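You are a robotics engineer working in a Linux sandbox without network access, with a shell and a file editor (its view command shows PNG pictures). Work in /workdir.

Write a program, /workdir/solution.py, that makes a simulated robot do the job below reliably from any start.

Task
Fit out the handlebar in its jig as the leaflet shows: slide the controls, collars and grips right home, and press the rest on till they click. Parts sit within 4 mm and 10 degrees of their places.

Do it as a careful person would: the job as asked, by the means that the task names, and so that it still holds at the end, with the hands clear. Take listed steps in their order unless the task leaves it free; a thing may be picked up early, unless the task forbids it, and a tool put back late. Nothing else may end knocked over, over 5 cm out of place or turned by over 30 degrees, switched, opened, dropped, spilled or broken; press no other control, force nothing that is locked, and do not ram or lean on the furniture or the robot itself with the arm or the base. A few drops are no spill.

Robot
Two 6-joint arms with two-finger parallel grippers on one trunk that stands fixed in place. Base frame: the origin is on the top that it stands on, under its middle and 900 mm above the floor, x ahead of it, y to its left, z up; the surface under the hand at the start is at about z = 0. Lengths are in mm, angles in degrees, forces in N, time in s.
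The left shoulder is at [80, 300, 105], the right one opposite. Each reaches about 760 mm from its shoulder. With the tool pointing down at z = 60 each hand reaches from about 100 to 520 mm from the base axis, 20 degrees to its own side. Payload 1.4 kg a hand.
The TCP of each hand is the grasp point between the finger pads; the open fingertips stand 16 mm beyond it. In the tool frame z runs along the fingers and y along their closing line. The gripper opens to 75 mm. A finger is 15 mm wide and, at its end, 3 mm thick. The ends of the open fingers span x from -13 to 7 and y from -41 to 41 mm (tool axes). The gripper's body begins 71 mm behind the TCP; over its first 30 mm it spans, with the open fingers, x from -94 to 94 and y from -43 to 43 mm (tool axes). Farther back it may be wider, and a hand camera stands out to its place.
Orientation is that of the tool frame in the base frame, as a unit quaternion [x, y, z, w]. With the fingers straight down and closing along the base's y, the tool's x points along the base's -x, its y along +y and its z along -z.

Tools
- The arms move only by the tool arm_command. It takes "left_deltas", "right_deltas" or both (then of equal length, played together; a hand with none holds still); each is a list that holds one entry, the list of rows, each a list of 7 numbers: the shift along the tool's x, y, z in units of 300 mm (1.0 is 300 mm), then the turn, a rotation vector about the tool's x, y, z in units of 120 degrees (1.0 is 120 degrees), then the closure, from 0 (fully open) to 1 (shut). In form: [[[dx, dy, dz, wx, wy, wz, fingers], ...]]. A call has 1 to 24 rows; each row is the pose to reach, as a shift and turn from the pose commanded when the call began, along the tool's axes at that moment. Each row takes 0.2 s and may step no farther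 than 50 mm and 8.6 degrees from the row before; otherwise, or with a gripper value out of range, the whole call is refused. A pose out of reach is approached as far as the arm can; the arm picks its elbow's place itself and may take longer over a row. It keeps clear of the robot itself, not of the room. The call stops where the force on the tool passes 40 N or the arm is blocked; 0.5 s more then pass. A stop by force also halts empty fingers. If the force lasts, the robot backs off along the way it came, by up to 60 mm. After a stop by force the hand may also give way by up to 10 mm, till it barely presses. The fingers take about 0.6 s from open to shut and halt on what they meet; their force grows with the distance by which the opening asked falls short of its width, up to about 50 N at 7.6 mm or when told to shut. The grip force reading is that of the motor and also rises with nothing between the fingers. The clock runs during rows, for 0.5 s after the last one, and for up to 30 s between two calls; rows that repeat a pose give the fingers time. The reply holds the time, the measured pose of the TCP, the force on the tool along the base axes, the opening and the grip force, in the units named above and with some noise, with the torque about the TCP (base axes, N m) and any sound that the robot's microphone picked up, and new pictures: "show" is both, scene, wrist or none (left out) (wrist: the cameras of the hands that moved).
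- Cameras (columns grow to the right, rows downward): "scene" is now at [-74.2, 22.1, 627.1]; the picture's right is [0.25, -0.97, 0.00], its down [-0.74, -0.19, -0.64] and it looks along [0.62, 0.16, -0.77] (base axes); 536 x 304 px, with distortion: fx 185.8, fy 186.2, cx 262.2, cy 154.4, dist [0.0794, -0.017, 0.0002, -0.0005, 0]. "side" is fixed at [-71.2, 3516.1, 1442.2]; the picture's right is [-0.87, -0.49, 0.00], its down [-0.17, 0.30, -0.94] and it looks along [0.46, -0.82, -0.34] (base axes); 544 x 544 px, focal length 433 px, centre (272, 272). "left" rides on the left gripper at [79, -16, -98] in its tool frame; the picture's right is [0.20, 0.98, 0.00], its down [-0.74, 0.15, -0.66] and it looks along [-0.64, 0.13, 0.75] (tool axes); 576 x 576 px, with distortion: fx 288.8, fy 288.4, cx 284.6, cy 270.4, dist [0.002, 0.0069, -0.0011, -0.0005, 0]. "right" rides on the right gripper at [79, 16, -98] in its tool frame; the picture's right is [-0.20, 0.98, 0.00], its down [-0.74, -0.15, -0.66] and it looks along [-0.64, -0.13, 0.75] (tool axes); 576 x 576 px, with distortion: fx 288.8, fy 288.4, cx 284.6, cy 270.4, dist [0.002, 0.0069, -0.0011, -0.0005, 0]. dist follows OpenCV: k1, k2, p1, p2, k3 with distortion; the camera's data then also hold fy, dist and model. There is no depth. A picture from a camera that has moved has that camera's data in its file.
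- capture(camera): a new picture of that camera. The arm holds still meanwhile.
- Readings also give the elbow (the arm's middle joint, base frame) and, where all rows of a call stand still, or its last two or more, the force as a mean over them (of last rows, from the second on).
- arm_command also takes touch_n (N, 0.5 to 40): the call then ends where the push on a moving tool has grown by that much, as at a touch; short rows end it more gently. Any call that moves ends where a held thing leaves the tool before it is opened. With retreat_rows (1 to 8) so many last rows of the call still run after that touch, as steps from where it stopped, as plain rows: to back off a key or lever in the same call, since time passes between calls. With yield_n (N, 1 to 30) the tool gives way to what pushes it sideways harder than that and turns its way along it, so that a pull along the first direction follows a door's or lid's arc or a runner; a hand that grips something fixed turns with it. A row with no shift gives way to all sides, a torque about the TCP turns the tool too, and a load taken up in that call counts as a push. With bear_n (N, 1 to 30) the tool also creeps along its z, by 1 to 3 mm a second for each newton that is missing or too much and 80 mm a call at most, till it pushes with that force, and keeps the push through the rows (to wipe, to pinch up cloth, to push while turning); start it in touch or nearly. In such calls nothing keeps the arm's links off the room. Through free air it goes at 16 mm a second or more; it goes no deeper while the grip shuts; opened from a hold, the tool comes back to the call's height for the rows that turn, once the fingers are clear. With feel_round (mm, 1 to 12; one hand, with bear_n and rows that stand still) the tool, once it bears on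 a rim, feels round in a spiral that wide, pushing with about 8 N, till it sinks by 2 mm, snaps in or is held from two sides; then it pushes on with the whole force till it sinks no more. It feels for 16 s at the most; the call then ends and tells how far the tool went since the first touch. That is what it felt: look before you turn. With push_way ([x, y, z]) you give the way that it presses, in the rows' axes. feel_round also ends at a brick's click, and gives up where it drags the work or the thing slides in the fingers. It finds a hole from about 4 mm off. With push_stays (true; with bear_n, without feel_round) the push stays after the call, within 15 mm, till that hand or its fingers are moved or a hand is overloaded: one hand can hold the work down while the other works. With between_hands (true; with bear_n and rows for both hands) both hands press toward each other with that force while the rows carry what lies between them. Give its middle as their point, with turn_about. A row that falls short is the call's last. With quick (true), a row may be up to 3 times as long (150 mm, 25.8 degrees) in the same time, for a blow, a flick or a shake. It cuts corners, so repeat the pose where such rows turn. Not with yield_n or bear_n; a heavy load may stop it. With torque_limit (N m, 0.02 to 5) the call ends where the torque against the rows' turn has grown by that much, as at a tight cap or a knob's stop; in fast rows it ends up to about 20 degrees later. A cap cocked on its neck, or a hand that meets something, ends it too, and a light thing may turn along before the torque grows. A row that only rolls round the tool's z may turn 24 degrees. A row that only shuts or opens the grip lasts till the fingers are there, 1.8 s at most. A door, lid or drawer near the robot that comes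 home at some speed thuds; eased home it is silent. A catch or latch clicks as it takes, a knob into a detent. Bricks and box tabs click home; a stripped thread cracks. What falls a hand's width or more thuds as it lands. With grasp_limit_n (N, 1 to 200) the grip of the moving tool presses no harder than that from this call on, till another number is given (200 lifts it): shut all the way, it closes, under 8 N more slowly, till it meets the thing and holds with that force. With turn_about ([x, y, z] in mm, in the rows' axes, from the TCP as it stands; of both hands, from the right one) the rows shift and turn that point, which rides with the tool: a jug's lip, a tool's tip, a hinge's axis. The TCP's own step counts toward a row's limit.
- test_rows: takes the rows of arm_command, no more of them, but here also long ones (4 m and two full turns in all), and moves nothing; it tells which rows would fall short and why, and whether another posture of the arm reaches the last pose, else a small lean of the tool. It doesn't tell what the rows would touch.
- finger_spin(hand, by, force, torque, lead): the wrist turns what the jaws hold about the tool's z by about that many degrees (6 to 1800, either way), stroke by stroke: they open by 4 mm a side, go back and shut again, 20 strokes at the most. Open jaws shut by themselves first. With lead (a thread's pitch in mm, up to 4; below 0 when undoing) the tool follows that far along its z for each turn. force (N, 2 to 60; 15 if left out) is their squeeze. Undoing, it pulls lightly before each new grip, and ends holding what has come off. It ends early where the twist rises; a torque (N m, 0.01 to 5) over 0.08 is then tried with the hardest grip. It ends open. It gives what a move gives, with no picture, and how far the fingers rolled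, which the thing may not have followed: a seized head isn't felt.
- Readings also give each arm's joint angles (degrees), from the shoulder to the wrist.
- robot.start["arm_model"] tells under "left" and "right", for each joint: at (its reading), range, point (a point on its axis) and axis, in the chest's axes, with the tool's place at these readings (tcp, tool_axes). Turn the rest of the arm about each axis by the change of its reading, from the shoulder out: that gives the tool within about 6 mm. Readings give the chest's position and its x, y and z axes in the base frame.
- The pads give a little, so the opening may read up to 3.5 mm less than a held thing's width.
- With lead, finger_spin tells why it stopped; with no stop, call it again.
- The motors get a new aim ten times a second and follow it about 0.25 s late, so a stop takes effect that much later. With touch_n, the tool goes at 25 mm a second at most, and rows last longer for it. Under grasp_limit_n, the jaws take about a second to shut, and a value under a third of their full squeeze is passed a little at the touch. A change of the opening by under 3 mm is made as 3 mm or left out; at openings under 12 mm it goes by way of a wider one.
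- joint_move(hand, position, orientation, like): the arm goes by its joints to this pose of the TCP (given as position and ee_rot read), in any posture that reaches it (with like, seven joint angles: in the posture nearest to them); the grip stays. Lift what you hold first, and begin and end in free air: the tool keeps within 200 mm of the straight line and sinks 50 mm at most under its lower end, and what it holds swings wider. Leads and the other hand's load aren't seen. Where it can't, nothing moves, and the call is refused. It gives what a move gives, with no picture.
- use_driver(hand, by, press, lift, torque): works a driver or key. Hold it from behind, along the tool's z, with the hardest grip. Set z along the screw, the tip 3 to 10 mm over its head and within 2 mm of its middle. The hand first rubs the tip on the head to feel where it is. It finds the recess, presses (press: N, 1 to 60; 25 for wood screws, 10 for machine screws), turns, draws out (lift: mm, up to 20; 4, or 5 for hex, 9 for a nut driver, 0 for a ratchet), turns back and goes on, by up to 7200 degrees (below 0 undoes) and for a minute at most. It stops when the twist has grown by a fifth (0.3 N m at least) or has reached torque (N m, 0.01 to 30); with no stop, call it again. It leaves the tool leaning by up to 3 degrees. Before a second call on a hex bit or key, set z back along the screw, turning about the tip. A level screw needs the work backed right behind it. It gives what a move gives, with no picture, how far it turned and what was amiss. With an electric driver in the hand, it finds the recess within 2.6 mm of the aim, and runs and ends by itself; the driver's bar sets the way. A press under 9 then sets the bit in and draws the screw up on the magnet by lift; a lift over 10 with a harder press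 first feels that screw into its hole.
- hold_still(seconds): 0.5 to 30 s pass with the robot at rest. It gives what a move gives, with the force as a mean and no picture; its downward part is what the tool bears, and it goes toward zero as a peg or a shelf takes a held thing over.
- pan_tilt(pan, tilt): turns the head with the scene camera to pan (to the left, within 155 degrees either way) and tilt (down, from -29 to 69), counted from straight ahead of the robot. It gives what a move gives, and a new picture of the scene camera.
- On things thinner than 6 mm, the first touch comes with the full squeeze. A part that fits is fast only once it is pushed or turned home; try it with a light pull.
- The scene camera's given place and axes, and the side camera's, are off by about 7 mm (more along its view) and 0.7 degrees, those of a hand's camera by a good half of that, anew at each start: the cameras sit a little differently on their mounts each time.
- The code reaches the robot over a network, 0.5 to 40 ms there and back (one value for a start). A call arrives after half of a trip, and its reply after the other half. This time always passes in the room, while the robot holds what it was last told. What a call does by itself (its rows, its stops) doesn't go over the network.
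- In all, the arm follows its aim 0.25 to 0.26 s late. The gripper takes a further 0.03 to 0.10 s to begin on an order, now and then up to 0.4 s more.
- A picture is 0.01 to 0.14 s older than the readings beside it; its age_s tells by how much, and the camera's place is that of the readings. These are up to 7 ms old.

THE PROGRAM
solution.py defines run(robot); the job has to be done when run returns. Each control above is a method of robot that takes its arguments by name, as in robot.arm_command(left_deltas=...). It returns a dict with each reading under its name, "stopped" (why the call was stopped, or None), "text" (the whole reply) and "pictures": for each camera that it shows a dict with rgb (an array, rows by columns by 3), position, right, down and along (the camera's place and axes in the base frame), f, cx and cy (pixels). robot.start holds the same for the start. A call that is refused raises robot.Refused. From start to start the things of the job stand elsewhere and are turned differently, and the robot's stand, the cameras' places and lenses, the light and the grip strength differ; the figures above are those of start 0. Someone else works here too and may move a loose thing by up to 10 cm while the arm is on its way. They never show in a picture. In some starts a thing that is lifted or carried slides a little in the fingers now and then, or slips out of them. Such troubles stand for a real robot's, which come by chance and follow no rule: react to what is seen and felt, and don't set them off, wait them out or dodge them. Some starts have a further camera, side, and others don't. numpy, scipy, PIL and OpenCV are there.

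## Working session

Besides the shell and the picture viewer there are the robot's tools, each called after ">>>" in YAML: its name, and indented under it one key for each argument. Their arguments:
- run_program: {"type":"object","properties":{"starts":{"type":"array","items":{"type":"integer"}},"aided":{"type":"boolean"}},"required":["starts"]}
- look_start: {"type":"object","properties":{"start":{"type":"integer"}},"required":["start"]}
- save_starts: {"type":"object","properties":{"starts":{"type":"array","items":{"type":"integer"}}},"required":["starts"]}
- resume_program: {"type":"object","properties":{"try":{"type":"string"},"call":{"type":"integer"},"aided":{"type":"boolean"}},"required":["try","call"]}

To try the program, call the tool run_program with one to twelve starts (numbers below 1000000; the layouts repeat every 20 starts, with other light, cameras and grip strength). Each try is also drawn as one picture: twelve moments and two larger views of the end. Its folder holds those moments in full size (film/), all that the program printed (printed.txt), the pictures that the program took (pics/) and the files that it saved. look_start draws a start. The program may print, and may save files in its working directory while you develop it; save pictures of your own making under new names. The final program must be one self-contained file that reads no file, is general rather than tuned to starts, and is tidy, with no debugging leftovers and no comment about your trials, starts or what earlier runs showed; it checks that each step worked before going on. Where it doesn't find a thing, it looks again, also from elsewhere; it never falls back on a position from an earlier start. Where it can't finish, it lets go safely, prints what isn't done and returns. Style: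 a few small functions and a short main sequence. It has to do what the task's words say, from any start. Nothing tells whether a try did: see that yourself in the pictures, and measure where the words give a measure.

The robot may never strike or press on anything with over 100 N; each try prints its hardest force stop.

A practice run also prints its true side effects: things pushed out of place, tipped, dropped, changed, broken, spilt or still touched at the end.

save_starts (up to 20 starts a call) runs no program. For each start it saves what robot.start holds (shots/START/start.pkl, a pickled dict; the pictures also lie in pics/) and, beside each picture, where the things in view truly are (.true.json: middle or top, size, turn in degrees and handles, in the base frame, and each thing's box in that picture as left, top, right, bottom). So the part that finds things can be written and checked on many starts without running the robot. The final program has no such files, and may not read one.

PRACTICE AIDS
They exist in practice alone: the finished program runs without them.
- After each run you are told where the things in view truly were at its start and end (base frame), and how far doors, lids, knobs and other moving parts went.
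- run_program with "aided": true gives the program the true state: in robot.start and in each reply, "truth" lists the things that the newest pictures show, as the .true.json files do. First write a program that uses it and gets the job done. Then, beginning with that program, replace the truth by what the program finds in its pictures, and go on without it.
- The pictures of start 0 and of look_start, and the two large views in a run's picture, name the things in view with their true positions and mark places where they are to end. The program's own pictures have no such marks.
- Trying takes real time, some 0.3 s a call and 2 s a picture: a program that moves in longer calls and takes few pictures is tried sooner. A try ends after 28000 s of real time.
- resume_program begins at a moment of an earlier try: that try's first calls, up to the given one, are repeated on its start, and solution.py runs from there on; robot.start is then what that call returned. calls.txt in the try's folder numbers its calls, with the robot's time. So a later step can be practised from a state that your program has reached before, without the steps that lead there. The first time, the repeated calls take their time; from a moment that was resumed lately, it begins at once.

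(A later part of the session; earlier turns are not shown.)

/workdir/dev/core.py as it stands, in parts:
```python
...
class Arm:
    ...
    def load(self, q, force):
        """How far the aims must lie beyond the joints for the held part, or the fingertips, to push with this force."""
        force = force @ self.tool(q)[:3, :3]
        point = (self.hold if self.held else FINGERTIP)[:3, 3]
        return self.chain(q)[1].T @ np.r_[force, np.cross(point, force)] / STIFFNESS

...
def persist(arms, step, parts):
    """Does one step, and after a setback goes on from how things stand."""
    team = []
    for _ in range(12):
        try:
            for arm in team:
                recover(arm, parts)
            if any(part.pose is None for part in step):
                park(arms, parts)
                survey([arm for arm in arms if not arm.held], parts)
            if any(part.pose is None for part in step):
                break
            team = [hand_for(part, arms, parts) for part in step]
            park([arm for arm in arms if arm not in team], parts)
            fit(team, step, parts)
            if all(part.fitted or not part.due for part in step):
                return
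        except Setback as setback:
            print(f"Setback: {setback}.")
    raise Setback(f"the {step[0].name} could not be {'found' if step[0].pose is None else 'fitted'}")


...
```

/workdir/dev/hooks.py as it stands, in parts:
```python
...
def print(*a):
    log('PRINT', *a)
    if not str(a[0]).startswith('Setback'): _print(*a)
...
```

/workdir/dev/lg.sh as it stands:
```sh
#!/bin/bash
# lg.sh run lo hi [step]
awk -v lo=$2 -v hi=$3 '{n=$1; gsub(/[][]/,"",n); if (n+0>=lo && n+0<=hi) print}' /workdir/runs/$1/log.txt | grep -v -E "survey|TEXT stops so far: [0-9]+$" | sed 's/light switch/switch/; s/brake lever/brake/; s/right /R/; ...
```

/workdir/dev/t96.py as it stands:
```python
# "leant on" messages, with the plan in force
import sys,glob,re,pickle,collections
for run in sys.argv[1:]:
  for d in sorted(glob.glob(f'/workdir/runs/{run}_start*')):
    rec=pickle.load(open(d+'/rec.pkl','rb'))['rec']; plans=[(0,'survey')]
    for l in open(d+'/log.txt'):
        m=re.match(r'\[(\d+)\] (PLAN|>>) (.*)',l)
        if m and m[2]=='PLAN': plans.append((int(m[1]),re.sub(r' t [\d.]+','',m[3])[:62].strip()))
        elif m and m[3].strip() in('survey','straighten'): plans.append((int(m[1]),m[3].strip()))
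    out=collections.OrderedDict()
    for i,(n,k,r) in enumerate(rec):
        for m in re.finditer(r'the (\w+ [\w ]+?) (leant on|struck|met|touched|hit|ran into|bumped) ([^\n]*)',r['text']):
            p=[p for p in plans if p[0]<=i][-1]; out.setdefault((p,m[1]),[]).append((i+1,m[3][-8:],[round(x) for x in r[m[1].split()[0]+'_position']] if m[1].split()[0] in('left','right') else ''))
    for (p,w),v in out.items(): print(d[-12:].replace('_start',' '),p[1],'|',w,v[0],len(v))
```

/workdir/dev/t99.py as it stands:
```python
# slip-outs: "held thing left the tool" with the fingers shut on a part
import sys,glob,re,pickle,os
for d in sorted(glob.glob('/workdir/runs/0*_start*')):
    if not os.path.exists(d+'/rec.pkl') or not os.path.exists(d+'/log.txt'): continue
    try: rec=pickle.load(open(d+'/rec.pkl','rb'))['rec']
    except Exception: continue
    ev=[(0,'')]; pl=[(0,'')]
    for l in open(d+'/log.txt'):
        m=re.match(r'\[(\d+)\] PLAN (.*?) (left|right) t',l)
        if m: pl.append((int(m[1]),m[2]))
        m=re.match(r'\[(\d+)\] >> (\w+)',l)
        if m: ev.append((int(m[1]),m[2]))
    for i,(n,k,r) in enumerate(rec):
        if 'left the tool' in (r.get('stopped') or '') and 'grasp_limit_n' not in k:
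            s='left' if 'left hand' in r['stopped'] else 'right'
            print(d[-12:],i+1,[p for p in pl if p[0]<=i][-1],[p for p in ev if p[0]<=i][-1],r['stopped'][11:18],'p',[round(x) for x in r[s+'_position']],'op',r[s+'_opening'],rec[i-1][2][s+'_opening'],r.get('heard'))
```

>>> run_program:
  starts: [121,122,123,124,125,126,127,128,129,130,131,132]
  aided: true

```text
start 121: the program ran to its end; ended at 1256 s after 603 calls; force stops 0; side effects: none; picture: runs/028_start121/film.png
truly, at the start (base frame, mm): brass bell middle [374.0, 212.0, 42.0], turned -90.0 degrees; hand brake lever middle [309.0, 340.0, 33.0], turned -90.0 degrees; light switch middle [381.0, 102.0, 35.0], turned -90.0 degrees; thumb throttle middle [310.0, -200.0, 33.0], turned -90.0 degrees; grip collar middle [240.0, 308.0, 28.0], turned 162.0 degrees; ribbed grip middle [382.0, 358.0, 28.0], turned 180.0 degrees; grip collar middle [240.0, -204.0, 28.0], turned -5.0 degrees; ribbed grip middle [382.0, -254.0, 28.0], turned -180.0 degrees; bar end cap middle [240.0, 356.0, 28.0], turned 174.0 degrees; bar end cap middle [240.0, -252.0, 28.0], turned 174.0 degrees; speed display middle [378.0, 158.0, 19.0], turned -90.0 degrees; display cover middle [308.0, -276.0, 21.0], turned -90.0 degrees; power key middle [360.0, -174.0, 20.0], turned -90.0 degrees; front lamp middle [379.0, 267.0, 32.0], turned -90.0 degrees; turn signal middle [336.0, -142.0, 24.0], turned -90.0 degrees; turn signal middle [388.0, -142.0, 24.0], turned -90.0 degrees
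truly, at the end (base frame, mm): brass bell middle [245.0, 135.0, 98.0], turned -89.0 degrees; hand brake lever middle [265.0, 201.0, 87.0], turned -88.0 degrees; light switch middle [246.0, 5.0, 90.0], turned -89.0 degrees; thumb throttle middle [241.0, -13.0, 89.0], turned -89.0 degrees; grip collar middle [249.0, 168.0, 93.0], turned 2.0 degrees; ribbed grip middle [248.0, 222.0, 93.0], turned 1.0 degrees; grip collar middle [251.0, -27.0, 93.0], turned 1.0 degrees; ribbed grip middle [252.0, -82.0, 93.0], turned 1.0 degrees; bar end cap middle [247.0, 279.0, 94.0], turned 176.0 degrees; bar end cap middle [253.0, -140.0, 94.0], turned 1.0 degrees; speed display middle [256.0, 70.0, 113.0], turned -90.0 degrees; display cover middle [256.0, 70.0, 115.0], turned -89.0 degrees; power key middle [210.0, 69.0, 114.0], turned -89.0 degrees; front lamp middle [318.0, 71.0, 110.0], turned -90.0 degrees; turn signal middle [318.0, 29.0, 102.0], turned -89.0 degrees; turn signal middle [316.0, 113.0, 102.0], turned -91.0 degrees
All parts are fitted.
:5], ' | '.join(extra)[:130], 'F', r['left_force'], r['right_force'])
                                                                                           ~^^^^^^^^^^^^^^
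KeyError: 'left_force'

start 122: the program ran to its end; ended at 1285 s after 603 calls; force stops 0; side effects: none; picture: runs/028_start122/film.png
truly, at the start (base frame, mm): brass bell middle [374.0, 212.0, 42.0], turned -90.0 degrees; hand brake lever middle [309.0, 340.0, 33.0], turned -90.0 degrees; light switch middle [381.0, 102.0, 35.0], turned -90.0 degrees; thumb throttle middle [310.0, -200.0, 33.0], turned -90.0 degrees; grip collar middle [240.0, 308.0, 28.0], turned 162.0 degrees; ribbed grip middle [382.0, 358.0, 28.0], turned 180.0 degrees; grip collar middle [240.0, -204.0, 28.0], turned -5.0 degrees; ribbed grip middle [382.0, -254.0, 28.0], turned -180.0 degrees; bar end cap middle [240.0, 356.0, 28.0], turned 174.0 degrees; bar end cap middle [240.0, -252.0, 28.0], turned 174.0 degrees; speed display middle [378.0, 158.0, 19.0], turned -90.0 degrees; display cover middle [308.0, -276.0, 21.0], turned -90.0 degrees; power key middle [360.0, -174.0, 20.0], turned -90.0 degrees; front lamp middle [379.0, 267.0, 32.0], turned -90.0 degrees; turn signal middle [336.0, -142.0, 24.0], turned -90.0 degrees; turn signal middle [388.0, -142.0, 24.0], turned -90.0 degrees
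truly, at the end (base frame, mm): brass bell middle [245.0, 135.0, 98.0], turned -89.0 degrees; hand brake lever middle [266.0, 201.0, 87.0], turned -89.0 degrees; light switch middle [246.0, 5.0, 90.0], turned -89.0 degrees; thumb throttle middle [241.0, -13.0, 89.0], turned -89.0 degrees; grip collar middle [249.0, 168.0, 93.0], turned 1.0 degrees; ribbed grip middle [248.0, 222.0, 93.0], turned 1.0 degrees; grip collar middle [251.0, -27.0, 93.0], turned 1.0 degrees; ribbed grip middle [252.0, -82.0, 93.0], turned 1.0 degrees; bar end cap middle [247.0, 280.0, 94.0], turned 178.0 degrees; bar end cap middle [253.0, -139.0, 94.0], turned 1.0 degrees; speed display middle [256.0, 70.0, 113.0], turned -90.0 degrees; display cover middle [256.0, 70.0, 115.0], turned -89.0 degrees; power key middle [210.0, 70.0, 114.0], turned -90.0 degrees; front lamp middle [318.0, 71.0, 110.0], turned -90.0 degrees; turn signal middle [317.0, 113.0, 102.0], turned -89.0 degrees; turn signal middle [318.0, 29.0, 102.0], turned -89.0 degrees
truly, parts that move: wheel hub bearing slides from 0 (shut) to 7 (open) mm: 0 at the start, 0 to 0 on the way, 0 at the end; crimp press sliding table slides from 0 (shut) to 120 (open) mm: 120 at the start, 120 to 120 on the way, 120 at the end
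All parts are fitted.
:5], ' | '.join(extra)[:130], 'F', r['left_force'], r['right_force'])
                                                                                           ~^^^^^^^^^^^^^^
KeyError: 'left_force'

start 123: the program ran to its end; ended at 1187 s after 572 calls; force stops 0; side effects: none; picture: runs/028_start123/film.png
truly, at the start (base frame, mm): brass bell middle [374.0, 212.0, 42.0], turned -90.0 degrees; hand brake lever middle [309.0, 340.0, 33.0], turned -90.0 degrees; light switch middle [381.0, 102.0, 35.0], turned -90.0 degrees; thumb throttle middle [310.0, -200.0, 33.0], turned -90.0 degrees; grip collar middle [240.0, 308.0, 28.0], turned 162.0 degrees; ribbed grip middle [382.0, 358.0, 28.0], turned 180.0 degrees; grip collar middle [240.0, -204.0, 28.0], turned -5.0 degrees; ribbed grip middle [382.0, -254.0, 28.0], turned -180.0 degrees; bar end cap middle [240.0, 356.0, 28.0], turned 174.0 degrees; bar end cap middle [240.0, -252.0, 28.0], turned 174.0 degrees; speed display middle [378.0, 158.0, 19.0], turned -90.0 degrees; display cover middle [308.0, -276.0, 21.0], turned -90.0 degrees; power key middle [360.0, -174.0, 20.0], turned -90.0 degrees; front lamp middle [379.0, 267.0, 32.0], turned -90.0 degrees; turn signal middle [336.0, -142.0, 24.0], turned -90.0 degrees; turn signal middle [388.0, -142.0, 24.0], turned -90.0 degrees
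truly, at the end (base frame, mm): brass bell middle [246.0, 135.0, 98.0], turned -89.0 degrees; hand brake lever middle [265.0, 202.0, 87.0], turned -88.0 degrees; light switch middle [246.0, 5.0, 90.0], turned -89.0 degrees; thumb throttle middle [241.0, -13.0, 89.0], turned -89.0 degrees; grip collar middle [249.0, 168.0, 93.0], turned 1.0 degrees; ribbed grip middle [248.0, 223.0, 93.0], turned 1.0 degrees; grip collar middle [251.0, -27.0, 93.0], turned 1.0 degrees; ribbed grip middle [252.0, -82.0, 93.0], turned 1.0 degrees; bar end cap middle [247.0, 280.0, 94.0], turned 178.0 degrees; bar end cap middle [253.0, -139.0, 94.0], turned -179.0 degrees; speed display middle [256.0, 70.0, 113.0], turned -89.0 degrees; display cover middle [256.0, 70.0, 115.0], turned -89.0 degrees; power key middle [210.0, 69.0, 114.0], turned -90.0 degrees; front lamp middle [318.0, 71.0, 110.0], turned -89.0 degrees; turn signal middle [316.0, 113.0, 102.0], turned -91.0 degrees; turn signal middle [318.0, 29.0, 102.0], turned -89.0 degrees
All parts are fitted.
:5], ' | '.join(extra)[:130], 'F', r['left_force'], r['right_force'])
                                                                                           ~^^^^^^^^^^^^^^
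KeyError: 'left_force'

start 124: the program ran to its end; ended at 1240 s after 587 calls; force stops 0; side effects: none; picture: runs/028_start124/film.png
truly, at the start (base frame, mm): brass bell middle [374.0, 212.0, 42.0], turned -90.0 degrees; hand brake lever middle [309.0, 340.0, 33.0], turned -90.0 degrees; light switch middle [381.0, 102.0, 35.0], turned -90.0 degrees; thumb throttle middle [310.0, -200.0, 33.0], turned -90.0 degrees; grip collar middle [240.0, 308.0, 28.0], turned 162.0 degrees; ribbed grip middle [382.0, 358.0, 28.0], turned 180.0 degrees; grip collar middle [240.0, -204.0, 28.0], turned -5.0 degrees; ribbed grip middle [382.0, -254.0, 28.0], turned -180.0 degrees; bar end cap middle [240.0, 356.0, 28.0], turned 174.0 degrees; bar end cap middle [240.0, -252.0, 28.0], turned 174.0 degrees; speed display middle [378.0, 158.0, 19.0], turned -90.0 degrees; display cover middle [308.0, -276.0, 21.0], turned -90.0 degrees; power key middle [360.0, -174.0, 20.0], turned -90.0 degrees; front lamp middle [379.0, 267.0, 32.0], turned -90.0 degrees; turn signal middle [336.0, -142.0, 24.0], turned -90.0 degrees; turn signal middle [388.0, -142.0, 24.0], turned -90.0 degrees
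truly, at the end (base frame, mm): brass bell middle [245.0, 135.0, 98.0], turned -89.0 degrees; hand brake lever middle [265.0, 201.0, 87.0], turned -89.0 degrees; light switch middle [246.0, 5.0, 90.0], turned -89.0 degrees; thumb throttle middle [241.0, -13.0, 89.0], turned -89.0 degrees; grip collar middle [249.0, 168.0, 93.0], turned 1.0 degrees; ribbed grip middle [248.0, 222.0, 93.0], turned 1.0 degrees; grip collar middle [251.0, -27.0, 93.0], turned 1.0 degrees; ribbed grip middle [252.0, -82.0, 93.0], turned 1.0 degrees; bar end cap middle [247.0, 279.0, 94.0], turned -180.0 degrees; bar end cap middle [253.0, -140.0, 94.0], turned 1.0 degrees; speed display middle [256.0, 70.0, 113.0], turned -89.0 degrees; display cover middle [256.0, 70.0, 115.0], turned -89.0 degrees; power key middle [210.0, 69.0, 114.0], turned -90.0 degrees; front lamp middle [317.0, 71.0, 110.0], turned -89.0 degrees; turn signal middle [316.0, 113.0, 102.0], turned -90.0 degrees; turn signal middle [317.0, 29.0, 102.0], turned -89.0 degrees
All parts are fitted.
:5], ' | '.join(extra)[:130], 'F', r['left_force'], r['right_force'])
                                                                                           ~^^^^^^^^^^^^^^
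KeyError: 'left_force'

start 125: the program ran to its end; ended at 1238 s after 588 calls; force stops 0; side effects: none; picture: runs/028_start125/film.png
truly, at the start (base frame, mm): brass bell middle [374.0, 212.0, 42.0], turned -90.0 degrees; hand brake lever middle [309.0, 340.0, 33.0], turned -90.0 degrees; light switch middle [381.0, 102.0, 35.0], turned -90.0 degrees; thumb throttle middle [310.0, -200.0, 33.0], turned -90.0 degrees; grip collar middle [240.0, 308.0, 28.0], turned 162.0 degrees; ribbed grip middle [382.0, 358.0, 28.0], turned 180.0 degrees; grip collar middle [240.0, -204.0, 28.0], turned -5.0 degrees; ribbed grip middle [382.0, -254.0, 28.0], turned -180.0 degrees; bar end cap middle [240.0, 356.0, 28.0], turned 174.0 degrees; bar end cap middle [240.0, -252.0, 28.0], turned 174.0 degrees; speed display middle [378.0, 158.0, 19.0], turned -90.0 degrees; display cover middle [308.0, -276.0, 21.0], turned -90.0 degrees; power key middle [360.0, -174.0, 20.0], turned -90.0 degrees; front lamp middle [379.0, 267.0, 32.0], turned -90.0 degrees; turn signal middle [336.0, -142.0, 24.0], turned -90.0 degrees; turn signal middle [388.0, -142.0, 24.0], turned -90.0 degrees
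truly, at the end (base frame, mm): brass bell middle [245.0, 135.0, 98.0], turned -89.0 degrees; hand brake lever middle [265.0, 202.0, 87.0], turned -88.0 degrees; light switch middle [246.0, 5.0, 90.0], turned -89.0 degrees; thumb throttle middle [241.0, -13.0, 89.0], turned -89.0 degrees; grip collar middle [249.0, 168.0, 93.0], turned 0.0 degrees; ribbed grip middle [248.0, 223.0, 93.0], turned 1.0 degrees; grip collar middle [251.0, -27.0, 93.0], turned 1.0 degrees; ribbed grip middle [252.0, -82.0, 93.0], turned 1.0 degrees; bar end cap middle [247.0, 280.0, 94.0], turned 180.0 degrees; bar end cap middle [253.0, -139.0, 94.0], turned -179.0 degrees; speed display middle [256.0, 70.0, 113.0], turned -89.0 degrees; display cover middle [256.0, 70.0, 115.0], turned -89.0 degrees; power key middle [210.0, 70.0, 114.0], turned -89.0 degrees; front lamp middle [317.0, 71.0, 110.0], turned -90.0 degrees; turn signal middle [318.0, 29.0, 102.0], turned -89.0 degrees; turn signal middle [316.0, 113.0, 102.0], turned -90.0 degrees
All parts are fitted.
:5], ' | '.join(extra)[:130], 'F', r['left_force'], r['right_force'])
                                                                                           ~^^^^^^^^^^^^^^
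KeyError: 'left_force'

start 126: the program ran to its end; ended at 1191 s after 575 calls; force stops 0; side effects: none; picture: runs/028_start126/film.png
truly, at the start (base frame, mm): brass bell middle [374.0, 212.0, 42.0], turned -90.0 degrees; hand brake lever middle [309.0, 340.0, 33.0], turned -90.0 degrees; light switch middle [381.0, 102.0, 35.0], turned -90.0 degrees; thumb throttle middle [310.0, -200.0, 33.0], turned -90.0 degrees; grip collar middle [240.0, 308.0, 28.0], turned 162.0 degrees; ribbed grip middle [382.0, 358.0, 28.0], turned 180.0 degrees; grip collar middle [240.0, -204.0, 28.0], turned -5.0 degrees; ribbed grip middle [382.0, -254.0, 28.0], turned -180.0 degrees; bar end cap middle [240.0, 356.0, 28.0], turned 174.0 degrees; bar end cap middle [240.0, -252.0, 28.0], turned 174.0 degrees; speed display middle [378.0, 158.0, 19.0], turned -90.0 degrees; display cover middle [308.0, -276.0, 21.0], turned -90.0 degrees; power key middle [360.0, -174.0, 20.0], turned -90.0 degrees; front lamp middle [379.0, 267.0, 32.0], turned -90.0 degrees; turn signal middle [336.0, -142.0, 24.0], turned -90.0 degrees; turn signal middle [388.0, -142.0, 24.0], turned -90.0 degrees
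truly, at the end (base frame, mm): brass bell middle [245.0, 135.0, 98.0], turned -89.0 degrees; hand brake lever middle [265.0, 202.0, 87.0], turned -89.0 degrees; light switch middle [246.0, 5.0, 90.0], turned -89.0 degrees; thumb throttle middle [241.0, -13.0, 89.0], turned -89.0 degrees; grip collar middle [249.0, 168.0, 93.0], turned 1.0 degrees; ribbed grip middle [248.0, 223.0, 93.0], turned 1.0 degrees; grip collar middle [251.0, -27.0, 93.0], turned 1.0 degrees; ribbed grip middle [252.0, -81.0, 93.0], turned 1.0 degrees; bar end cap middle [247.0, 280.0, 94.0], turned -180.0 degrees; bar end cap middle [253.0, -139.0, 94.0], turned -178.0 degrees; speed display middle [256.0, 70.0, 113.0], turned -89.0 degrees; display cover middle [256.0, 70.0, 115.0], turned -89.0 degrees; power key middle [210.0, 70.0, 114.0], turned -88.0 degrees; front lamp middle [317.0, 71.0, 110.0], turned -90.0 degrees; turn signal middle [318.0, 29.0, 102.0], turned -89.0 degrees; turn signal middle [316.0, 113.0, 102.0], turned -90.0 degrees
truly, parts that move: wheel hub bearing slides from 0 (shut) to 7 (open) mm: 0 at the start, 0 to 0 on the way, 0 at the end
All parts are fitted.
:5], ' | '.join(extra)[:130], 'F', r['left_force'], r['right_force'])
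                                                                                           ~^^^^^^^^^^^^^^
KeyError: 'left_force'

start 127: the program ran to its end; ended at 1837 s after 885 calls; force stops 0; side effects: none; picture: runs/028_start127/film.png
truly, at the start (base frame, mm): brass bell middle [374.0, 212.0, 42.0], turned -90.0 degrees; hand brake lever middle [309.0, 340.0, 33.0], turned -90.0 degrees; light switch middle [381.0, 102.0, 35.0], turned -90.0 degrees; thumb throttle middle [310.0, -200.0, 33.0], turned -90.0 degrees; grip collar middle [240.0, 308.0, 28.0], turned 162.0 degrees; ribbed grip middle [382.0, 358.0, 28.0], turned 180.0 degrees; grip collar middle [240.0, -204.0, 28.0], turned -5.0 degrees; ribbed grip middle [382.0, -254.0, 28.0], turned -180.0 degrees; bar end cap middle [240.0, 356.0, 28.0], turned 174.0 degrees; bar end cap middle [240.0, -252.0, 28.0], turned 174.0 degrees; speed display middle [378.0, 158.0, 19.0], turned -90.0 degrees; display cover middle [308.0, -276.0, 21.0], turned -90.0 degrees; power key middle [360.0, -174.0, 20.0], turned -90.0 degrees; front lamp middle [379.0, 267.0, 32.0], turned -90.0 degrees; turn signal middle [336.0, -142.0, 24.0], turned -90.0 degrees; turn signal middle [388.0, -142.0, 24.0], turned -90.0 degrees
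truly, at the end (base frame, mm): brass bell middle [246.0, 135.0, 98.0], turned -90.0 degrees; hand brake lever middle [267.0, 201.0, 86.0], turned -90.0 degrees; light switch middle [245.0, 5.0, 90.0], turned -90.0 degrees; thumb throttle middle [240.0, -13.0, 89.0], turned -90.0 degrees; grip collar middle [250.0, 167.0, 93.0], turned 0.0 degrees; ribbed grip middle [250.0, 222.0, 93.0], turned 0.0 degrees; grip collar middle [250.0, -27.0, 93.0], turned 0.0 degrees; ribbed grip middle [250.0, -82.0, 93.0], turned 0.0 degrees; bar end cap middle [250.0, 280.0, 94.0], turned 178.0 degrees; bar end cap middle [250.0, -139.0, 94.0], turned 0.0 degrees; speed display middle [256.0, 70.0, 113.0], turned -90.0 degrees; display cover middle [256.0, 70.0, 115.0], turned -90.0 degrees; power key middle [210.0, 70.0, 114.0], turned -90.0 degrees; front lamp middle [317.0, 70.0, 110.0], turned -90.0 degrees; turn signal middle [336.0, -142.0, 24.0], turned -90.0 degrees; turn signal middle [317.0, 28.0, 103.0], turned -40.0 degrees
truly, parts that move: wheel hub bearing slides from 0 (shut) to 7 (open) mm: 0 at the start, 0 to 0 on the way, 0 at the end; crimp press sliding table slides from 0 (shut) to 120 (open) mm: 120 at the start, 120 to 120 on the way, 120 at the end; programmer start button slides from 0 (shut) to 3 (open) mm: -0 at the start, -0 to -0 on the way, -0 at the end
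Giving up: the right signal could not be found.
Not fitted: right signal, left signal
:5], ' | '.join(extra)[:130], 'F', r['left_force'], r['right_force'])
                                                                                           ~^^^^^^^^^^^^^^
KeyError: 'left_force'

start 128: the program ran to its end; ended at 1262 s after 599 calls; force stops 0; side effects: none; picture: runs/028_start128/film.png
truly, at the start (base frame, mm): brass bell middle [374.0, 212.0, 42.0], turned -90.0 degrees; hand brake lever middle [309.0, 340.0, 33.0], turned -90.0 degrees; light switch middle [381.0, 102.0, 35.0], turned -90.0 degrees; thumb throttle middle [310.0, -200.0, 33.0], turned -90.0 degrees; grip collar middle [240.0, 308.0, 28.0], turned 162.0 degrees; ribbed grip middle [382.0, 358.0, 28.0], turned 180.0 degrees; grip collar middle [240.0, -204.0, 28.0], turned -5.0 degrees; ribbed grip middle [382.0, -254.0, 28.0], turned -180.0 degrees; bar end cap middle [240.0, 356.0, 28.0], turned 174.0 degrees; bar end cap middle [240.0, -252.0, 28.0], turned 174.0 degrees; speed display middle [378.0, 158.0, 19.0], turned -90.0 degrees; display cover middle [308.0, -276.0, 21.0], turned -90.0 degrees; power key middle [360.0, -174.0, 20.0], turned -90.0 degrees; front lamp middle [379.0, 267.0, 32.0], turned -90.0 degrees; turn signal middle [336.0, -142.0, 24.0], turned -90.0 degrees; turn signal middle [388.0, -142.0, 24.0], turned -90.0 degrees
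truly, at the end (base frame, mm): brass bell middle [245.0, 135.0, 98.0], turned -89.0 degrees; hand brake lever middle [265.0, 201.0, 87.0], turned -89.0 degrees; light switch middle [246.0, 5.0, 90.0], turned -89.0 degrees; thumb throttle middle [241.0, -13.0, 89.0], turned -89.0 degrees; grip collar middle [249.0, 168.0, 93.0], turned 1.0 degrees; ribbed grip middle [248.0, 222.0, 93.0], turned 1.0 degrees; grip collar middle [251.0, -27.0, 93.0], turned 1.0 degrees; ribbed grip middle [252.0, -82.0, 93.0], turned 1.0 degrees; bar end cap middle [247.0, 280.0, 94.0], turned 2.0 degrees; bar end cap middle [253.0, -139.0, 94.0], turned 1.0 degrees; speed display middle [256.0, 70.0, 113.0], turned -89.0 degrees; display cover middle [256.0, 70.0, 115.0], turned -89.0 degrees; power key middle [210.0, 69.0, 114.0], turned -89.0 degrees; front lamp middle [317.0, 71.0, 110.0], turned -90.0 degrees; turn signal middle [316.0, 113.0, 102.0], turned -89.0 degrees; turn signal middle [317.0, 29.0, 102.0], turned -88.0 degrees
All parts are fitted.
:5], ' | '.join(extra)[:130], 'F', r['left_force'], r['right_force'])
                                                                                           ~^^^^^^^^^^^^^^
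KeyError: 'left_force'

start 129: the program ran to its end; ended at 1275 s after 606 calls; force stops 0; side effects: none; picture: runs/028_start129/film.png
truly, at the start (base frame, mm): brass bell middle [374.0, 212.0, 42.0], turned -90.0 degrees; hand brake lever middle [309.0, 340.0, 33.0], turned -90.0 degrees; light switch middle [381.0, 102.0, 35.0], turned -90.0 degrees; thumb throttle middle [310.0, -200.0, 33.0], turned -90.0 degrees; grip collar middle [240.0, 308.0, 28.0], turned 162.0 degrees; ribbed grip middle [382.0, 358.0, 28.0], turned 180.0 degrees; grip collar middle [240.0, -204.0, 28.0], turned -5.0 degrees; ribbed grip middle [382.0, -254.0, 28.0], turned -180.0 degrees; bar end cap middle [240.0, 356.0, 28.0], turned 174.0 degrees; bar end cap middle [240.0, -252.0, 28.0], turned 174.0 degrees; speed display middle [378.0, 158.0, 19.0], turned -90.0 degrees; display cover middle [308.0, -276.0, 21.0], turned -90.0 degrees; power key middle [360.0, -174.0, 20.0], turned -90.0 degrees; front lamp middle [379.0, 267.0, 32.0], turned -90.0 degrees; turn signal middle [336.0, -142.0, 24.0], turned -90.0 degrees; turn signal middle [388.0, -142.0, 24.0], turned -90.0 degrees
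truly, at the end (base frame, mm): brass bell middle [245.0, 135.0, 98.0], turned -89.0 degrees; hand brake lever middle [266.0, 201.0, 86.0], turned -89.0 degrees; light switch middle [246.0, 5.0, 90.0], turned -89.0 degrees; thumb throttle middle [241.0, -13.0, 89.0], turned -89.0 degrees; grip collar middle [249.0, 168.0, 93.0], turned 1.0 degrees; ribbed grip middle [248.0, 222.0, 93.0], turned 1.0 degrees; grip collar middle [251.0, -27.0, 93.0], turned 1.0 degrees; ribbed grip middle [252.0, -81.0, 93.0], turned 1.0 degrees; bar end cap middle [247.0, 280.0, 94.0], turned 179.0 degrees; bar end cap middle [253.0, -139.0, 94.0], turned -179.0 degrees; speed display middle [256.0, 70.0, 113.0], turned -89.0 degrees; display cover middle [256.0, 70.0, 115.0], turned -89.0 degrees; power key middle [210.0, 70.0, 114.0], turned -90.0 degrees; front lamp middle [318.0, 71.0, 110.0], turned -89.0 degrees; turn signal middle [316.0, 113.0, 102.0], turned -89.0 degrees; turn signal middle [318.0, 29.0, 102.0], turned -89.0 degrees
All parts are fitted.
:5], ' | '.join(extra)[:130], 'F', r['left_force'], r['right_force'])
                                                                                           ~^^^^^^^^^^^^^^
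KeyError: 'left_force'

start 130: the program ran to its end; ended at 1325 s after 616 calls; force stops 0; side effects: none; picture: runs/028_start130/film.png
truly, at the start (base frame, mm): brass bell middle [374.0, 212.0, 42.0], turned -90.0 degrees; hand brake lever middle [309.0, 340.0, 33.0], turned -90.0 degrees; light switch middle [381.0, 102.0, 35.0], turned -90.0 degrees; thumb throttle middle [310.0, -200.0, 33.0], turned -90.0 degrees; grip collar middle [240.0, 308.0, 28.0], turned 162.0 degrees; ribbed grip middle [382.0, 358.0, 28.0], turned 180.0 degrees; ribbed grip middle [382.0, -254.0, 28.0], turned -180.0 degrees; bar end cap middle [240.0, 356.0, 28.0], turned 174.0 degrees; speed display middle [378.0, 158.0, 19.0], turned -90.0 degrees; display cover middle [308.0, -276.0, 21.0], turned -90.0 degrees; power key middle [360.0, -174.0, 20.0], turned -90.0 degrees; front lamp middle [379.0, 267.0, 32.0], turned -90.0 degrees; turn signal middle [336.0, -142.0, 24.0], turned -90.0 degrees; turn signal middle [388.0, -142.0, 24.0], turned -90.0 degrees; crimp press sliding table middle [540.0, -360.0, 38.0], slid to 120.0 (shut 0.0, open 120.0); wheel hub middle [320.0, -470.0, 19.0], turned 0.0 degrees
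truly, at the end (base frame, mm): brass bell middle [245.0, 135.0, 98.0], turned -89.0 degrees; hand brake lever middle [265.0, 201.0, 87.0], turned -89.0 degrees; grip collar middle [249.0, 168.0, 93.0], turned 1.0 degrees; ribbed grip middle [248.0, 222.0, 93.0], turned 1.0 degrees; ribbed grip middle [252.0, -82.0, 93.0], turned 1.0 degrees; bar end cap middle [253.0, -139.0, 94.0], turned 1.0 degrees; display cover middle [256.0, 70.0, 115.0], turned -89.0 degrees; front lamp middle [318.0, 71.0, 110.0], turned -90.0 degrees; turn signal middle [316.0, 113.0, 102.0], turned -89.0 degrees; wheel hub bearing middle [320.0, -470.0, 41.0], slid to 0.0 (shut 0.0, open 7.0); wheel hub middle [320.0, -470.0, 19.0], turned 0.0 degrees; wheel hub bearing middle [260.0, -560.0, 41.0], slid to 0.0 (shut 0.0, open 7.0); wheel hub middle [260.0, -560.0, 19.0], turned 0.0 degrees; bare handlebar middle [265.0, 70.0, 68.0], turned -89.0 degrees; green t-shirt middle [63.0, -604.0, 34.0], its own corners (two of the hem, then the upper outer ends) [[71.0, -684.0, 2.0], [59.0, -612.0, 1.0], [161.0, -555.0, 1.0], [-13.0, -658.0, 1.0]], the middle of its top edge [87.0, -517.0, 8.0], 20% lying open; crimp press sliding table middle [540.0, -360.0, 38.0], slid to 120.0 (shut 0.0, open 120.0)
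truly, parts that move: crimp press sliding table slides from 0 (shut) to 120 (open) mm: 120 at the start, 120 to 120 on the way, 120 at the end; wheel hub bearing slides from 0 (shut) to 7 (open) mm: 0 at the start, 0 to 0 on the way, 0 at the end; pack charger mode dial turns from 0 (shut) to 120 (open) degrees: 0 at the start, 0 to 0 on the way, 0 at the end; programmer pin clamp turns from 0 (shut) to 100 (open) degrees: 100 at the start, 100 to 100 on the way, 100 at the end; service bench left top drawer slides from 0 (shut) to 368 (open) mm: 0 at the start, 0 to 0 on the way, 0 at the end; programmer start button slides from 0 (shut) to 3 (open) mm: -0 at the start, -0 to -0 on the way, -0 at the end; pack charger start button slides from 0 (shut) to 3 (open) mm: -0 at the start, -0 to -0 on the way, -0 at the end
All parts are fitted.
:5], ' | '.join(extra)[:130], 'F', r['left_force'], r['right_force'])
                                                                                           ~^^^^^^^^^^^^^^
KeyError: 'left_force'

start 131: the program ran to its end; ended at 922 s after 444 calls; force stops 0; side effects: none; picture: runs/028_start131/film.png
truly, at the start (base frame, mm): brass bell middle [374.0, 212.0, 42.0], turned -90.0 degrees; hand brake lever middle [309.0, 340.0, 33.0], turned -90.0 degrees; light switch middle [381.0, 102.0, 35.0], turned -90.0 degrees; thumb throttle middle [310.0, -200.0, 33.0], turned -90.0 degrees; grip collar middle [240.0, 308.0, 28.0], turned 162.0 degrees; ribbed grip middle [382.0, 358.0, 28.0], turned 180.0 degrees; ribbed grip middle [382.0, -254.0, 28.0], turned -180.0 degrees; bar end cap middle [240.0, 356.0, 28.0], turned 174.0 degrees; speed display middle [378.0, 158.0, 19.0], turned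 -90.0 degrees; display cover middle [308.0, -276.0, 21.0], turned -90.0 degrees; power key middle [360.0, -174.0, 20.0], turned -90.0 degrees; front lamp middle [379.0, 267.0, 32.0], turned -90.0 degrees; turn signal middle [336.0, -142.0, 24.0], turned -90.0 degrees; turn signal middle [388.0, -142.0, 24.0], turned -90.0 degrees; crimp press sliding table middle [540.0, -360.0, 38.0], slid to 120.0 (shut 0.0, open 120.0); wheel hub bearing middle [320.0, -470.0, 41.0], slid to 0.0 (shut 0.0, open 7.0)
truly, at the end (base frame, mm): hand brake lever middle [268.0, 201.0, 86.0], turned -90.0 degrees; ribbed grip middle [250.0, 222.0, 93.0], turned 0.0 degrees; ribbed grip middle [250.0, -83.0, 93.0], turned 0.0 degrees; bar end cap middle [250.0, 280.0, 94.0], turned 177.0 degrees; bar end cap middle [250.0, -139.0, 94.0], turned 0.0 degrees; display cover middle [309.0, -270.0, 39.0], turned -8.0 degrees; power key middle [360.0, -174.0, 20.0], turned -90.0 degrees; front lamp middle [379.0, 267.0, 32.0], turned -90.0 degrees; turn signal middle [336.0, -142.0, 24.0], turned -90.0 degrees; turn signal middle [388.0, -142.0, 24.0], turned -90.0 degrees; wheel hub bearing middle [320.0, -470.0, 41.0], slid to 0.0 (shut 0.0, open 7.0); wheel hub middle [320.0, -470.0, 19.0], turned 0.0 degrees; wheel hub middle [260.0, -560.0, 19.0], turned 0.0 degrees; bare handlebar middle [265.0, 70.0, 68.0], turned -90.0 degrees; green t-shirt middle [63.0, -604.0, 34.0], its own corners (two of the hem, then the upper outer ends) [[71.0, -684.0, 2.0], [59.0, -612.0, 1.0], [161.0, -555.0, 1.0], [-13.0, -658.0, 1.0]], the middle of its top edge [87.0, -517.0, 8.0], 20% lying open; handlebar kit board middle [304.0, 52.0, 31.0], turned -90.0 degrees
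truly, parts that move: crimp press sliding table slides from 0 (shut) to 120 (open) mm: 120 at the start, 120 to 120 on the way, 120 at the end; wheel hub bearing slides from 0 (shut) to 7 (open) mm: 0 at the start, 0 to 0 on the way, 0 at the end; pack charger mode dial turns from 0 (shut) to 120 (open) degrees: 0 at the start, 0 to 0 on the way, 0 at the end; programmer pin clamp turns from 0 (shut) to 100 (open) degrees: 100 at the start, 100 to 100 on the way, 100 at the end; service bench left top drawer slides from 0 (shut) to 368 (open) mm: 0 at the start, 0 to 0 on the way, 0 at the end; pack charger start button slides from 0 (shut) to 3 (open) mm: -0 at the start, -0 to -0 on the way, -0 at the end; programmer start button slides from 0 (shut) to 3 (open) mm: -0 at the start, -0 to -0 on the way, -0 at the end; load tester load button slides from 0 (shut) to 3 (open) mm: -0 at the start, -0 to -0 on the way, -0 at the end
Giving up: the cover could not be found.
Not fitted: cover, key, lamp, right signal, left signal
:5], ' | '.join(extra)[:130], 'F', r['left_force'], r['right_force'])
                                                                                           ~^^^^^^^^^^^^^^
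KeyError: 'left_force'

start 132: the program ran to its end; ended at 1263 s after 605 calls; force stops 0; side effects: none; picture: runs/028_start132/film.png
truly, at the start (base frame, mm): brass bell middle [374.0, 212.0, 42.0], turned -90.0 degrees; hand brake lever middle [309.0, 340.0, 33.0], turned -90.0 degrees; light switch middle [381.0, 102.0, 35.0], turned -90.0 degrees; thumb throttle middle [310.0, -200.0, 33.0], turned -90.0 degrees; grip collar middle [240.0, 308.0, 28.0], turned 162.0 degrees; ribbed grip middle [382.0, 358.0, 28.0], turned 180.0 degrees; grip collar middle [240.0, -204.0, 28.0], turned -5.0 degrees; ribbed grip middle [382.0, -254.0, 28.0], turned -180.0 degrees; bar end cap middle [240.0, 356.0, 28.0], turned 174.0 degrees; bar end cap middle [240.0, -252.0, 28.0], turned 174.0 degrees; speed display middle [378.0, 158.0, 19.0], turned -90.0 degrees; display cover middle [308.0, -276.0, 21.0], turned -90.0 degrees; power key middle [360.0, -174.0, 20.0], turned -90.0 degrees; front lamp middle [379.0, 267.0, 32.0], turned -90.0 degrees; turn signal middle [336.0, -142.0, 24.0], turned -90.0 degrees; turn signal middle [388.0, -142.0, 24.0], turned -90.0 degrees
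truly, at the end (base frame, mm): brass bell middle [245.0, 135.0, 98.0], turned -89.0 degrees; hand brake lever middle [265.0, 202.0, 87.0], turned -89.0 degrees; light switch middle [246.0, 5.0, 90.0], turned -89.0 degrees; thumb throttle middle [241.0, -13.0, 89.0], turned -89.0 degrees; grip collar middle [249.0, 168.0, 93.0], turned 1.0 degrees; ribbed grip middle [248.0, 223.0, 93.0], turned 1.0 degrees; grip collar middle [251.0, -27.0, 93.0], turned 1.0 degrees; ribbed grip middle [252.0, -81.0, 93.0], turned 1.0 degrees; bar end cap middle [247.0, 280.0, 94.0], turned 180.0 degrees; bar end cap middle [253.0, -139.0, 94.0], turned 1.0 degrees; speed display middle [256.0, 71.0, 113.0], turned -89.0 degrees; display cover middle [256.0, 71.0, 115.0], turned -89.0 degrees; power key middle [210.0, 70.0, 114.0], turned -89.0 degrees; front lamp middle [317.0, 71.0, 110.0], turned -89.0 degrees; turn signal middle [316.0, 113.0, 102.0], turned -89.0 degrees; turn signal middle [317.0, 29.0, 102.0], turned -87.0 degrees
truly, parts that move: wheel hub bearing slides from 0 (shut) to 7 (open) mm: 0 at the start, 0 to 0 on the way, 0 at the end
All parts are fitted.
:5], ' | '.join(extra)[:130], 'F', r['left_force'], r['right_force'])
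                                                                                           ~^^^^^^^^^^^^^^
KeyError: 'left_force'
```

```bash
cd /workdir; export OMP_NUM_THREADS=1 OPENBLAS_NUM_THREADS=1; for d in runs/028_start*; do echo -n "${d: -3}: "; grep "PRINT" $d/log.txt | sed 's/PRINT //; s/Setback: //' | cut -c1-60 | tr '\n' ' ' | cut -c1-800; echo; done; python dev/t96.py 028 | cut -c1-180; python dev/t99.py | grep 028_; python - <<'E'
import pickle,glob
for d in sorted(glob.glob('/workdir/runs/028_start*')):
    rec=pickle.load(open(d+'/rec.pkl','rb'))['rec']; r=rec[-1][2]
    print(d[-3:],[(t['name'].split()[-1],t['tilt']) for t in r.get('truth') or [] if 'tilt' in t and t['centre'][2]>80 and abs(t['centre'][0]-270)<70 and abs(t['centre'][1]-70)<220 and t['tilt'] not in (0,90)], len(r.get('truth') or []))
E
```

```text
121: [602] All parts are fitted. 

122: [547] the hand does not get to the left signal. [602] All parts are fitted. 

123: [571] All parts are fitted. 

124: [586] All parts are fitted. 

125: [251] the hand does not get to the right grip. [587] All parts are fitted. 

126: [574] All parts are fitted. 

127: [469] the hand does not get to the lamp. [515] the hand was stopped. [592] the right signal does not go on. [613] the right signal does not click. [648] the right signal does not click. [684] the right signal does not click. [721] the right signal does not click. [780] the right signal is not home. [807] the right signal is not home. [818] the fingers missed the right signal. [876] Giving up: the right signal could not be found. [884] Not fitted: right signal, left signal 

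128: [598] All parts are fitted. 

129: [34] the hand does not get to the light switch. [605] All parts are fitted. 

130: [615] All parts are fitted. 

131: [377] the fingers missed the cover. [435] Giving up: the cover could not be found. [443] Not fitted: cover, key, lamp, right signal, left signa 

132: [604] All parts are fitted. 

028_start127 514 (501, 'right signal') (501, 'pick') row 6 ( p [353, -82, 126] op 0.0 18.4 None
121 [('lever', 9)] 16
122 [('lever', 10)] 16
123 [('bell', 1), ('lever', 7)] 16
124 [('lever', 9)] 16
125 [('lever', 8)] 16
126 [('lever', 8)] 16
127 [('lever', 10), ('switch', 1), ('signal', 85)] 16
128 [('bell', 1), ('lever', 9), ('switch', 1)] 16
129 [('lever', 10)] 16
130 [('lever', 9)] 16
131 [('lever', 10)] 16
132 [('lever', 10)] 16
```

```bash
cd /workdir && W=175 dev/lg.sh 028_start131 362 400 | grep -v "TEXT joint F" | head -20; echo; W=175 dev/lg.sh 028_start127 498 615 | grep -v "TEXT joint F" | grep -v -E "^\[5[5-8][0-9]\] held" | head -50
```

```text
[366] seen display q j64 j63 81 rel [-0.1 0.5 0.7 -1.1 -0.1 0.1] tcp [-2.5 6. 64.1] f [-1.5 -0.1 -2.8] op 60.1 d [0.1 -0.6 -0.5] -90 t 0
[367] >> pick
[367] PLAN cover Rt 742.0 lean 20 [0, 0] 53.8 merit 0.72 
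[369] seen cover q 96 rel [55.8 -347.7 -92.3 -0.3 -0.5 0.2] tcp [-7.3 8.4 56.1] f [0.8 -0.5 1.2] op 65.9 d [-3.8 1.6 -0.9] -90 t 0
[372] UNSEEN cover q 19 rel [55.8 -347.7 -92.3 -0.3 -0.5 0.2] tcp [-4.8 -2.5 24.5] f [-0.5 0.3 1.3] op 65.9 d [-2.8 -25.4 17.1] -28 t 90
[374] UNSEEN cover q 19 rel [55.8 -347.7 -92.3 -0.3 -0.5 0.2] tcp [-3.3 1.2 24.4] f [1. 0. 1.5] op 65.9 d [-2.8 -20.4 17.1] -19 t 90
[376] UNSEEN cover q 17 rel [55.8 -347.7 -92.3 -0.3 -0.5 0.2] tcp [-4.3 3. 24.2] f [-1.4 0.4 -0.7] op 65.9 d [-2.8 -19.4 17.1] -7 t 90
[377] SETBACK in pick the fingers missed the cover
[377] PRINT Setback: the fingers missed the cover.
[377] >> recover
[399] MISSING cover

[500] seen lamp q j73 90 rel [-0. -0.3 0.8 -0.1 -0.6 0.3] tcp [0.3 2.4 54.3] f [-2.6 1.5 -2.1] op 42.2 d [0. 0.3 0.3] -90 t 0
[501] >> pick
[501] PLAN Rsignal right t 1017.2 lean 30 [60, 75] 19.2 merit 0.85 
[503] seen Rsignal q j70 69 rel [70.5 -169.4 -76.8 0. -0. 0. ] tcp [-5.4 -7.7 55.8] f [-3. 0. -0.8] op 31.6 d [0.7 -0.6 -0.3] -90 t 0
[506] seen Rsignal q j62 j70 68 rel [70.6 -170.9 -77.3 0.1 0. 0. ] tcp [-5.1 -4.1 24.8] f [-1.5 -0.8 -0.6] op 31.6 d [0.5 0.9 0.2] -90 t 0
[508] seen Rsignal q j73 72 rel [70.7 -172.3 -77.4 0. 0. 0. ] tcp [-4.4 -4.5 23.3] f [1.4 0.5 -0.1] op 31.6 d [0.4 2.3 0.3] -90 t 0
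[510] seen Rsignal q j69 74 rel [70.5 -172.4 -77.2 0. 0. 0. ] tcp [-2. -5.6 23.2] f [1.4 0.2 0.3] op 31.6 d [0.7 2.4 0.1] -90 t 0
[513] held Rsignal q j74 91 82 rel [68.8 -173. -46.9 -0.1 0.4 0.2] tcp [-1.3 -5.8 23.4] f [0.1 1. -1.3] op 18.4 d [0.4 1.9 -0.2] -90 t 0
[514] TEXT arm_c stopped in row 6 (Rhand): the held thing Lthe tool; the commanded pose is now the measured one F [0.6, -0.5, -0.1] [0.9, -0.8, -0.5]
[515] PRINT Setback: the hand was stopped.
[515] >> recover
[517] SETBACK in see_held the Rsignal slipped out of the fingers
[538] found Rsignal [-0.8 23.1] 30
[538] >> pick
[538] PLAN Rsignal right t 1089.6 lean 30 [105, 75] 19.2 merit 0.85 
[540] seen Rsignal q j69 57 rel [74.9 -148.6 -76.6 -0. -0. 0. ] tcp [-2.4 -10.4 54.5] f [-2.7 -1.2 -0.5] op 32.0 d [-0.7 3.6 -2.5] -11 t 90
[543] seen Rsignal q j56 j61 57 rel [73.4 -150.3 -77.9 0. 0. 0. ] tcp [0.6 -5.5 23.5] f [-0.5 0. 0. ] op 32.0 d [0.8 5.3 -1.2] -11 t 90
[545] seen Rsignal q j65 54 rel [73.6 -152.3 -77.3 0.1 -0. 0. ] tcp [-2.8 -5.8 21.6] f [-0.7 0.5 -0.7] op 32.0 d [0.6 7.3 -1.8] -11 t 90
[547] seen Rsignal q j66 46 rel [73.3 -152.8 -76.8 0. -0.1 0. ] tcp [-1.4 -5.3 21.6] f [0.2 -0.3 -0.8] op 32.0 d [0.9 7.8 -2.3] -11 t 90
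[552] >> insert
[562] TRY Rsignal | 0 0 1 0.0 -7.3 1.1 0.1 | [0. 0.] d [2.6 6.1 -2.9] -9 t 91 z 0.3
[562] >> insert
[576] TRY Rsignal | 0 0 2 0.0 7.6 -3.9 4.0 | [0. 0.] d [1.9 4.8 -1.7] -18 t 89 z -2.8
[576] >> insert
[584] TRY Rsignal | 0 0 3 0.0 -6.8 0.4 0.3 | [0. 0.] d [3.2 5.5 -2.8] -13 t 91 z 0.2
[584] >> insert
[592] held Rsignal q j57 j57 82 51 rel [-1.2 10. 1.4 1.4 -0.6 1.3] tcp [-0.6 -5.6 22.7] f [0.1 1.1 -0.1] op 18.4 d [1.5 4.2 -1.4] -18 t 89
[592] TRY Rsignal | 0 0 4 0.0 8.1 -4.5 3.9 | [0. 0.] d [1.5 4.2 -1.4] -18 t 89 z -3.1
[592] PRINT Setback: the Rsignal does not go on.
[592] >> recover
[594] held Rsignal q j57 j56 67 56 rel [-1.1 10. 1.3 1.4 -0.5 1.3] tcp [-0.6 -5.6 22.8] f [0.5 0.3 -0.2] op 18.4 d [1.4 4.2 -1.3] -18 t 89
[597] held Rsignal q j68 54 44 rel [-1.3 1.6 31.1 0.4 -0.2 0.7] tcp [-0.2 -5.9 22.5] f [0.4 1. 1.6] op 18.4 d [2.6 4.5 -2.2] -16 t 90
[597] >> insert
[599] held Rsignal q j59 j59 56 51 rel [0.7 5. 10.5 8.9 -1.9 -0.2] tcp [-0.2 -5.8 22.6] f [1.7 1.7 1.1] op 18.4 d [1.8 3.7 -0.1] -45 t 81
[604] held Rsignal q j60 j60 47 40 rel [-1.6 -4.6 4.9 -0.3 -0.4 -1.2] tcp [-0.8 -5.7 22.5] f [2.2 0.1 3.3] op 18.4 d [2.9 4.6 -2.9] -15 t 90
[604] TRY Rsignal | 0 1 5 0.0 -6.0 0.3 1.0 | [0. 0.] d [2.9 4.6 -2.9] -15 t 90 z 0.4
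[604] >> press
[613] PRINT Setback: the Rsignal does not click.
[613] >> recover
[615] held Rsignal q j61 j60 47 54 rel [-2. -5. 4.7 -0.2 -0.3 -1.2] tcp [-0.4 -5.9 22.5] f [-0.6 -0.3 0.8] op 18.4 d [3.3 5. -2.8] -17 t 90
```

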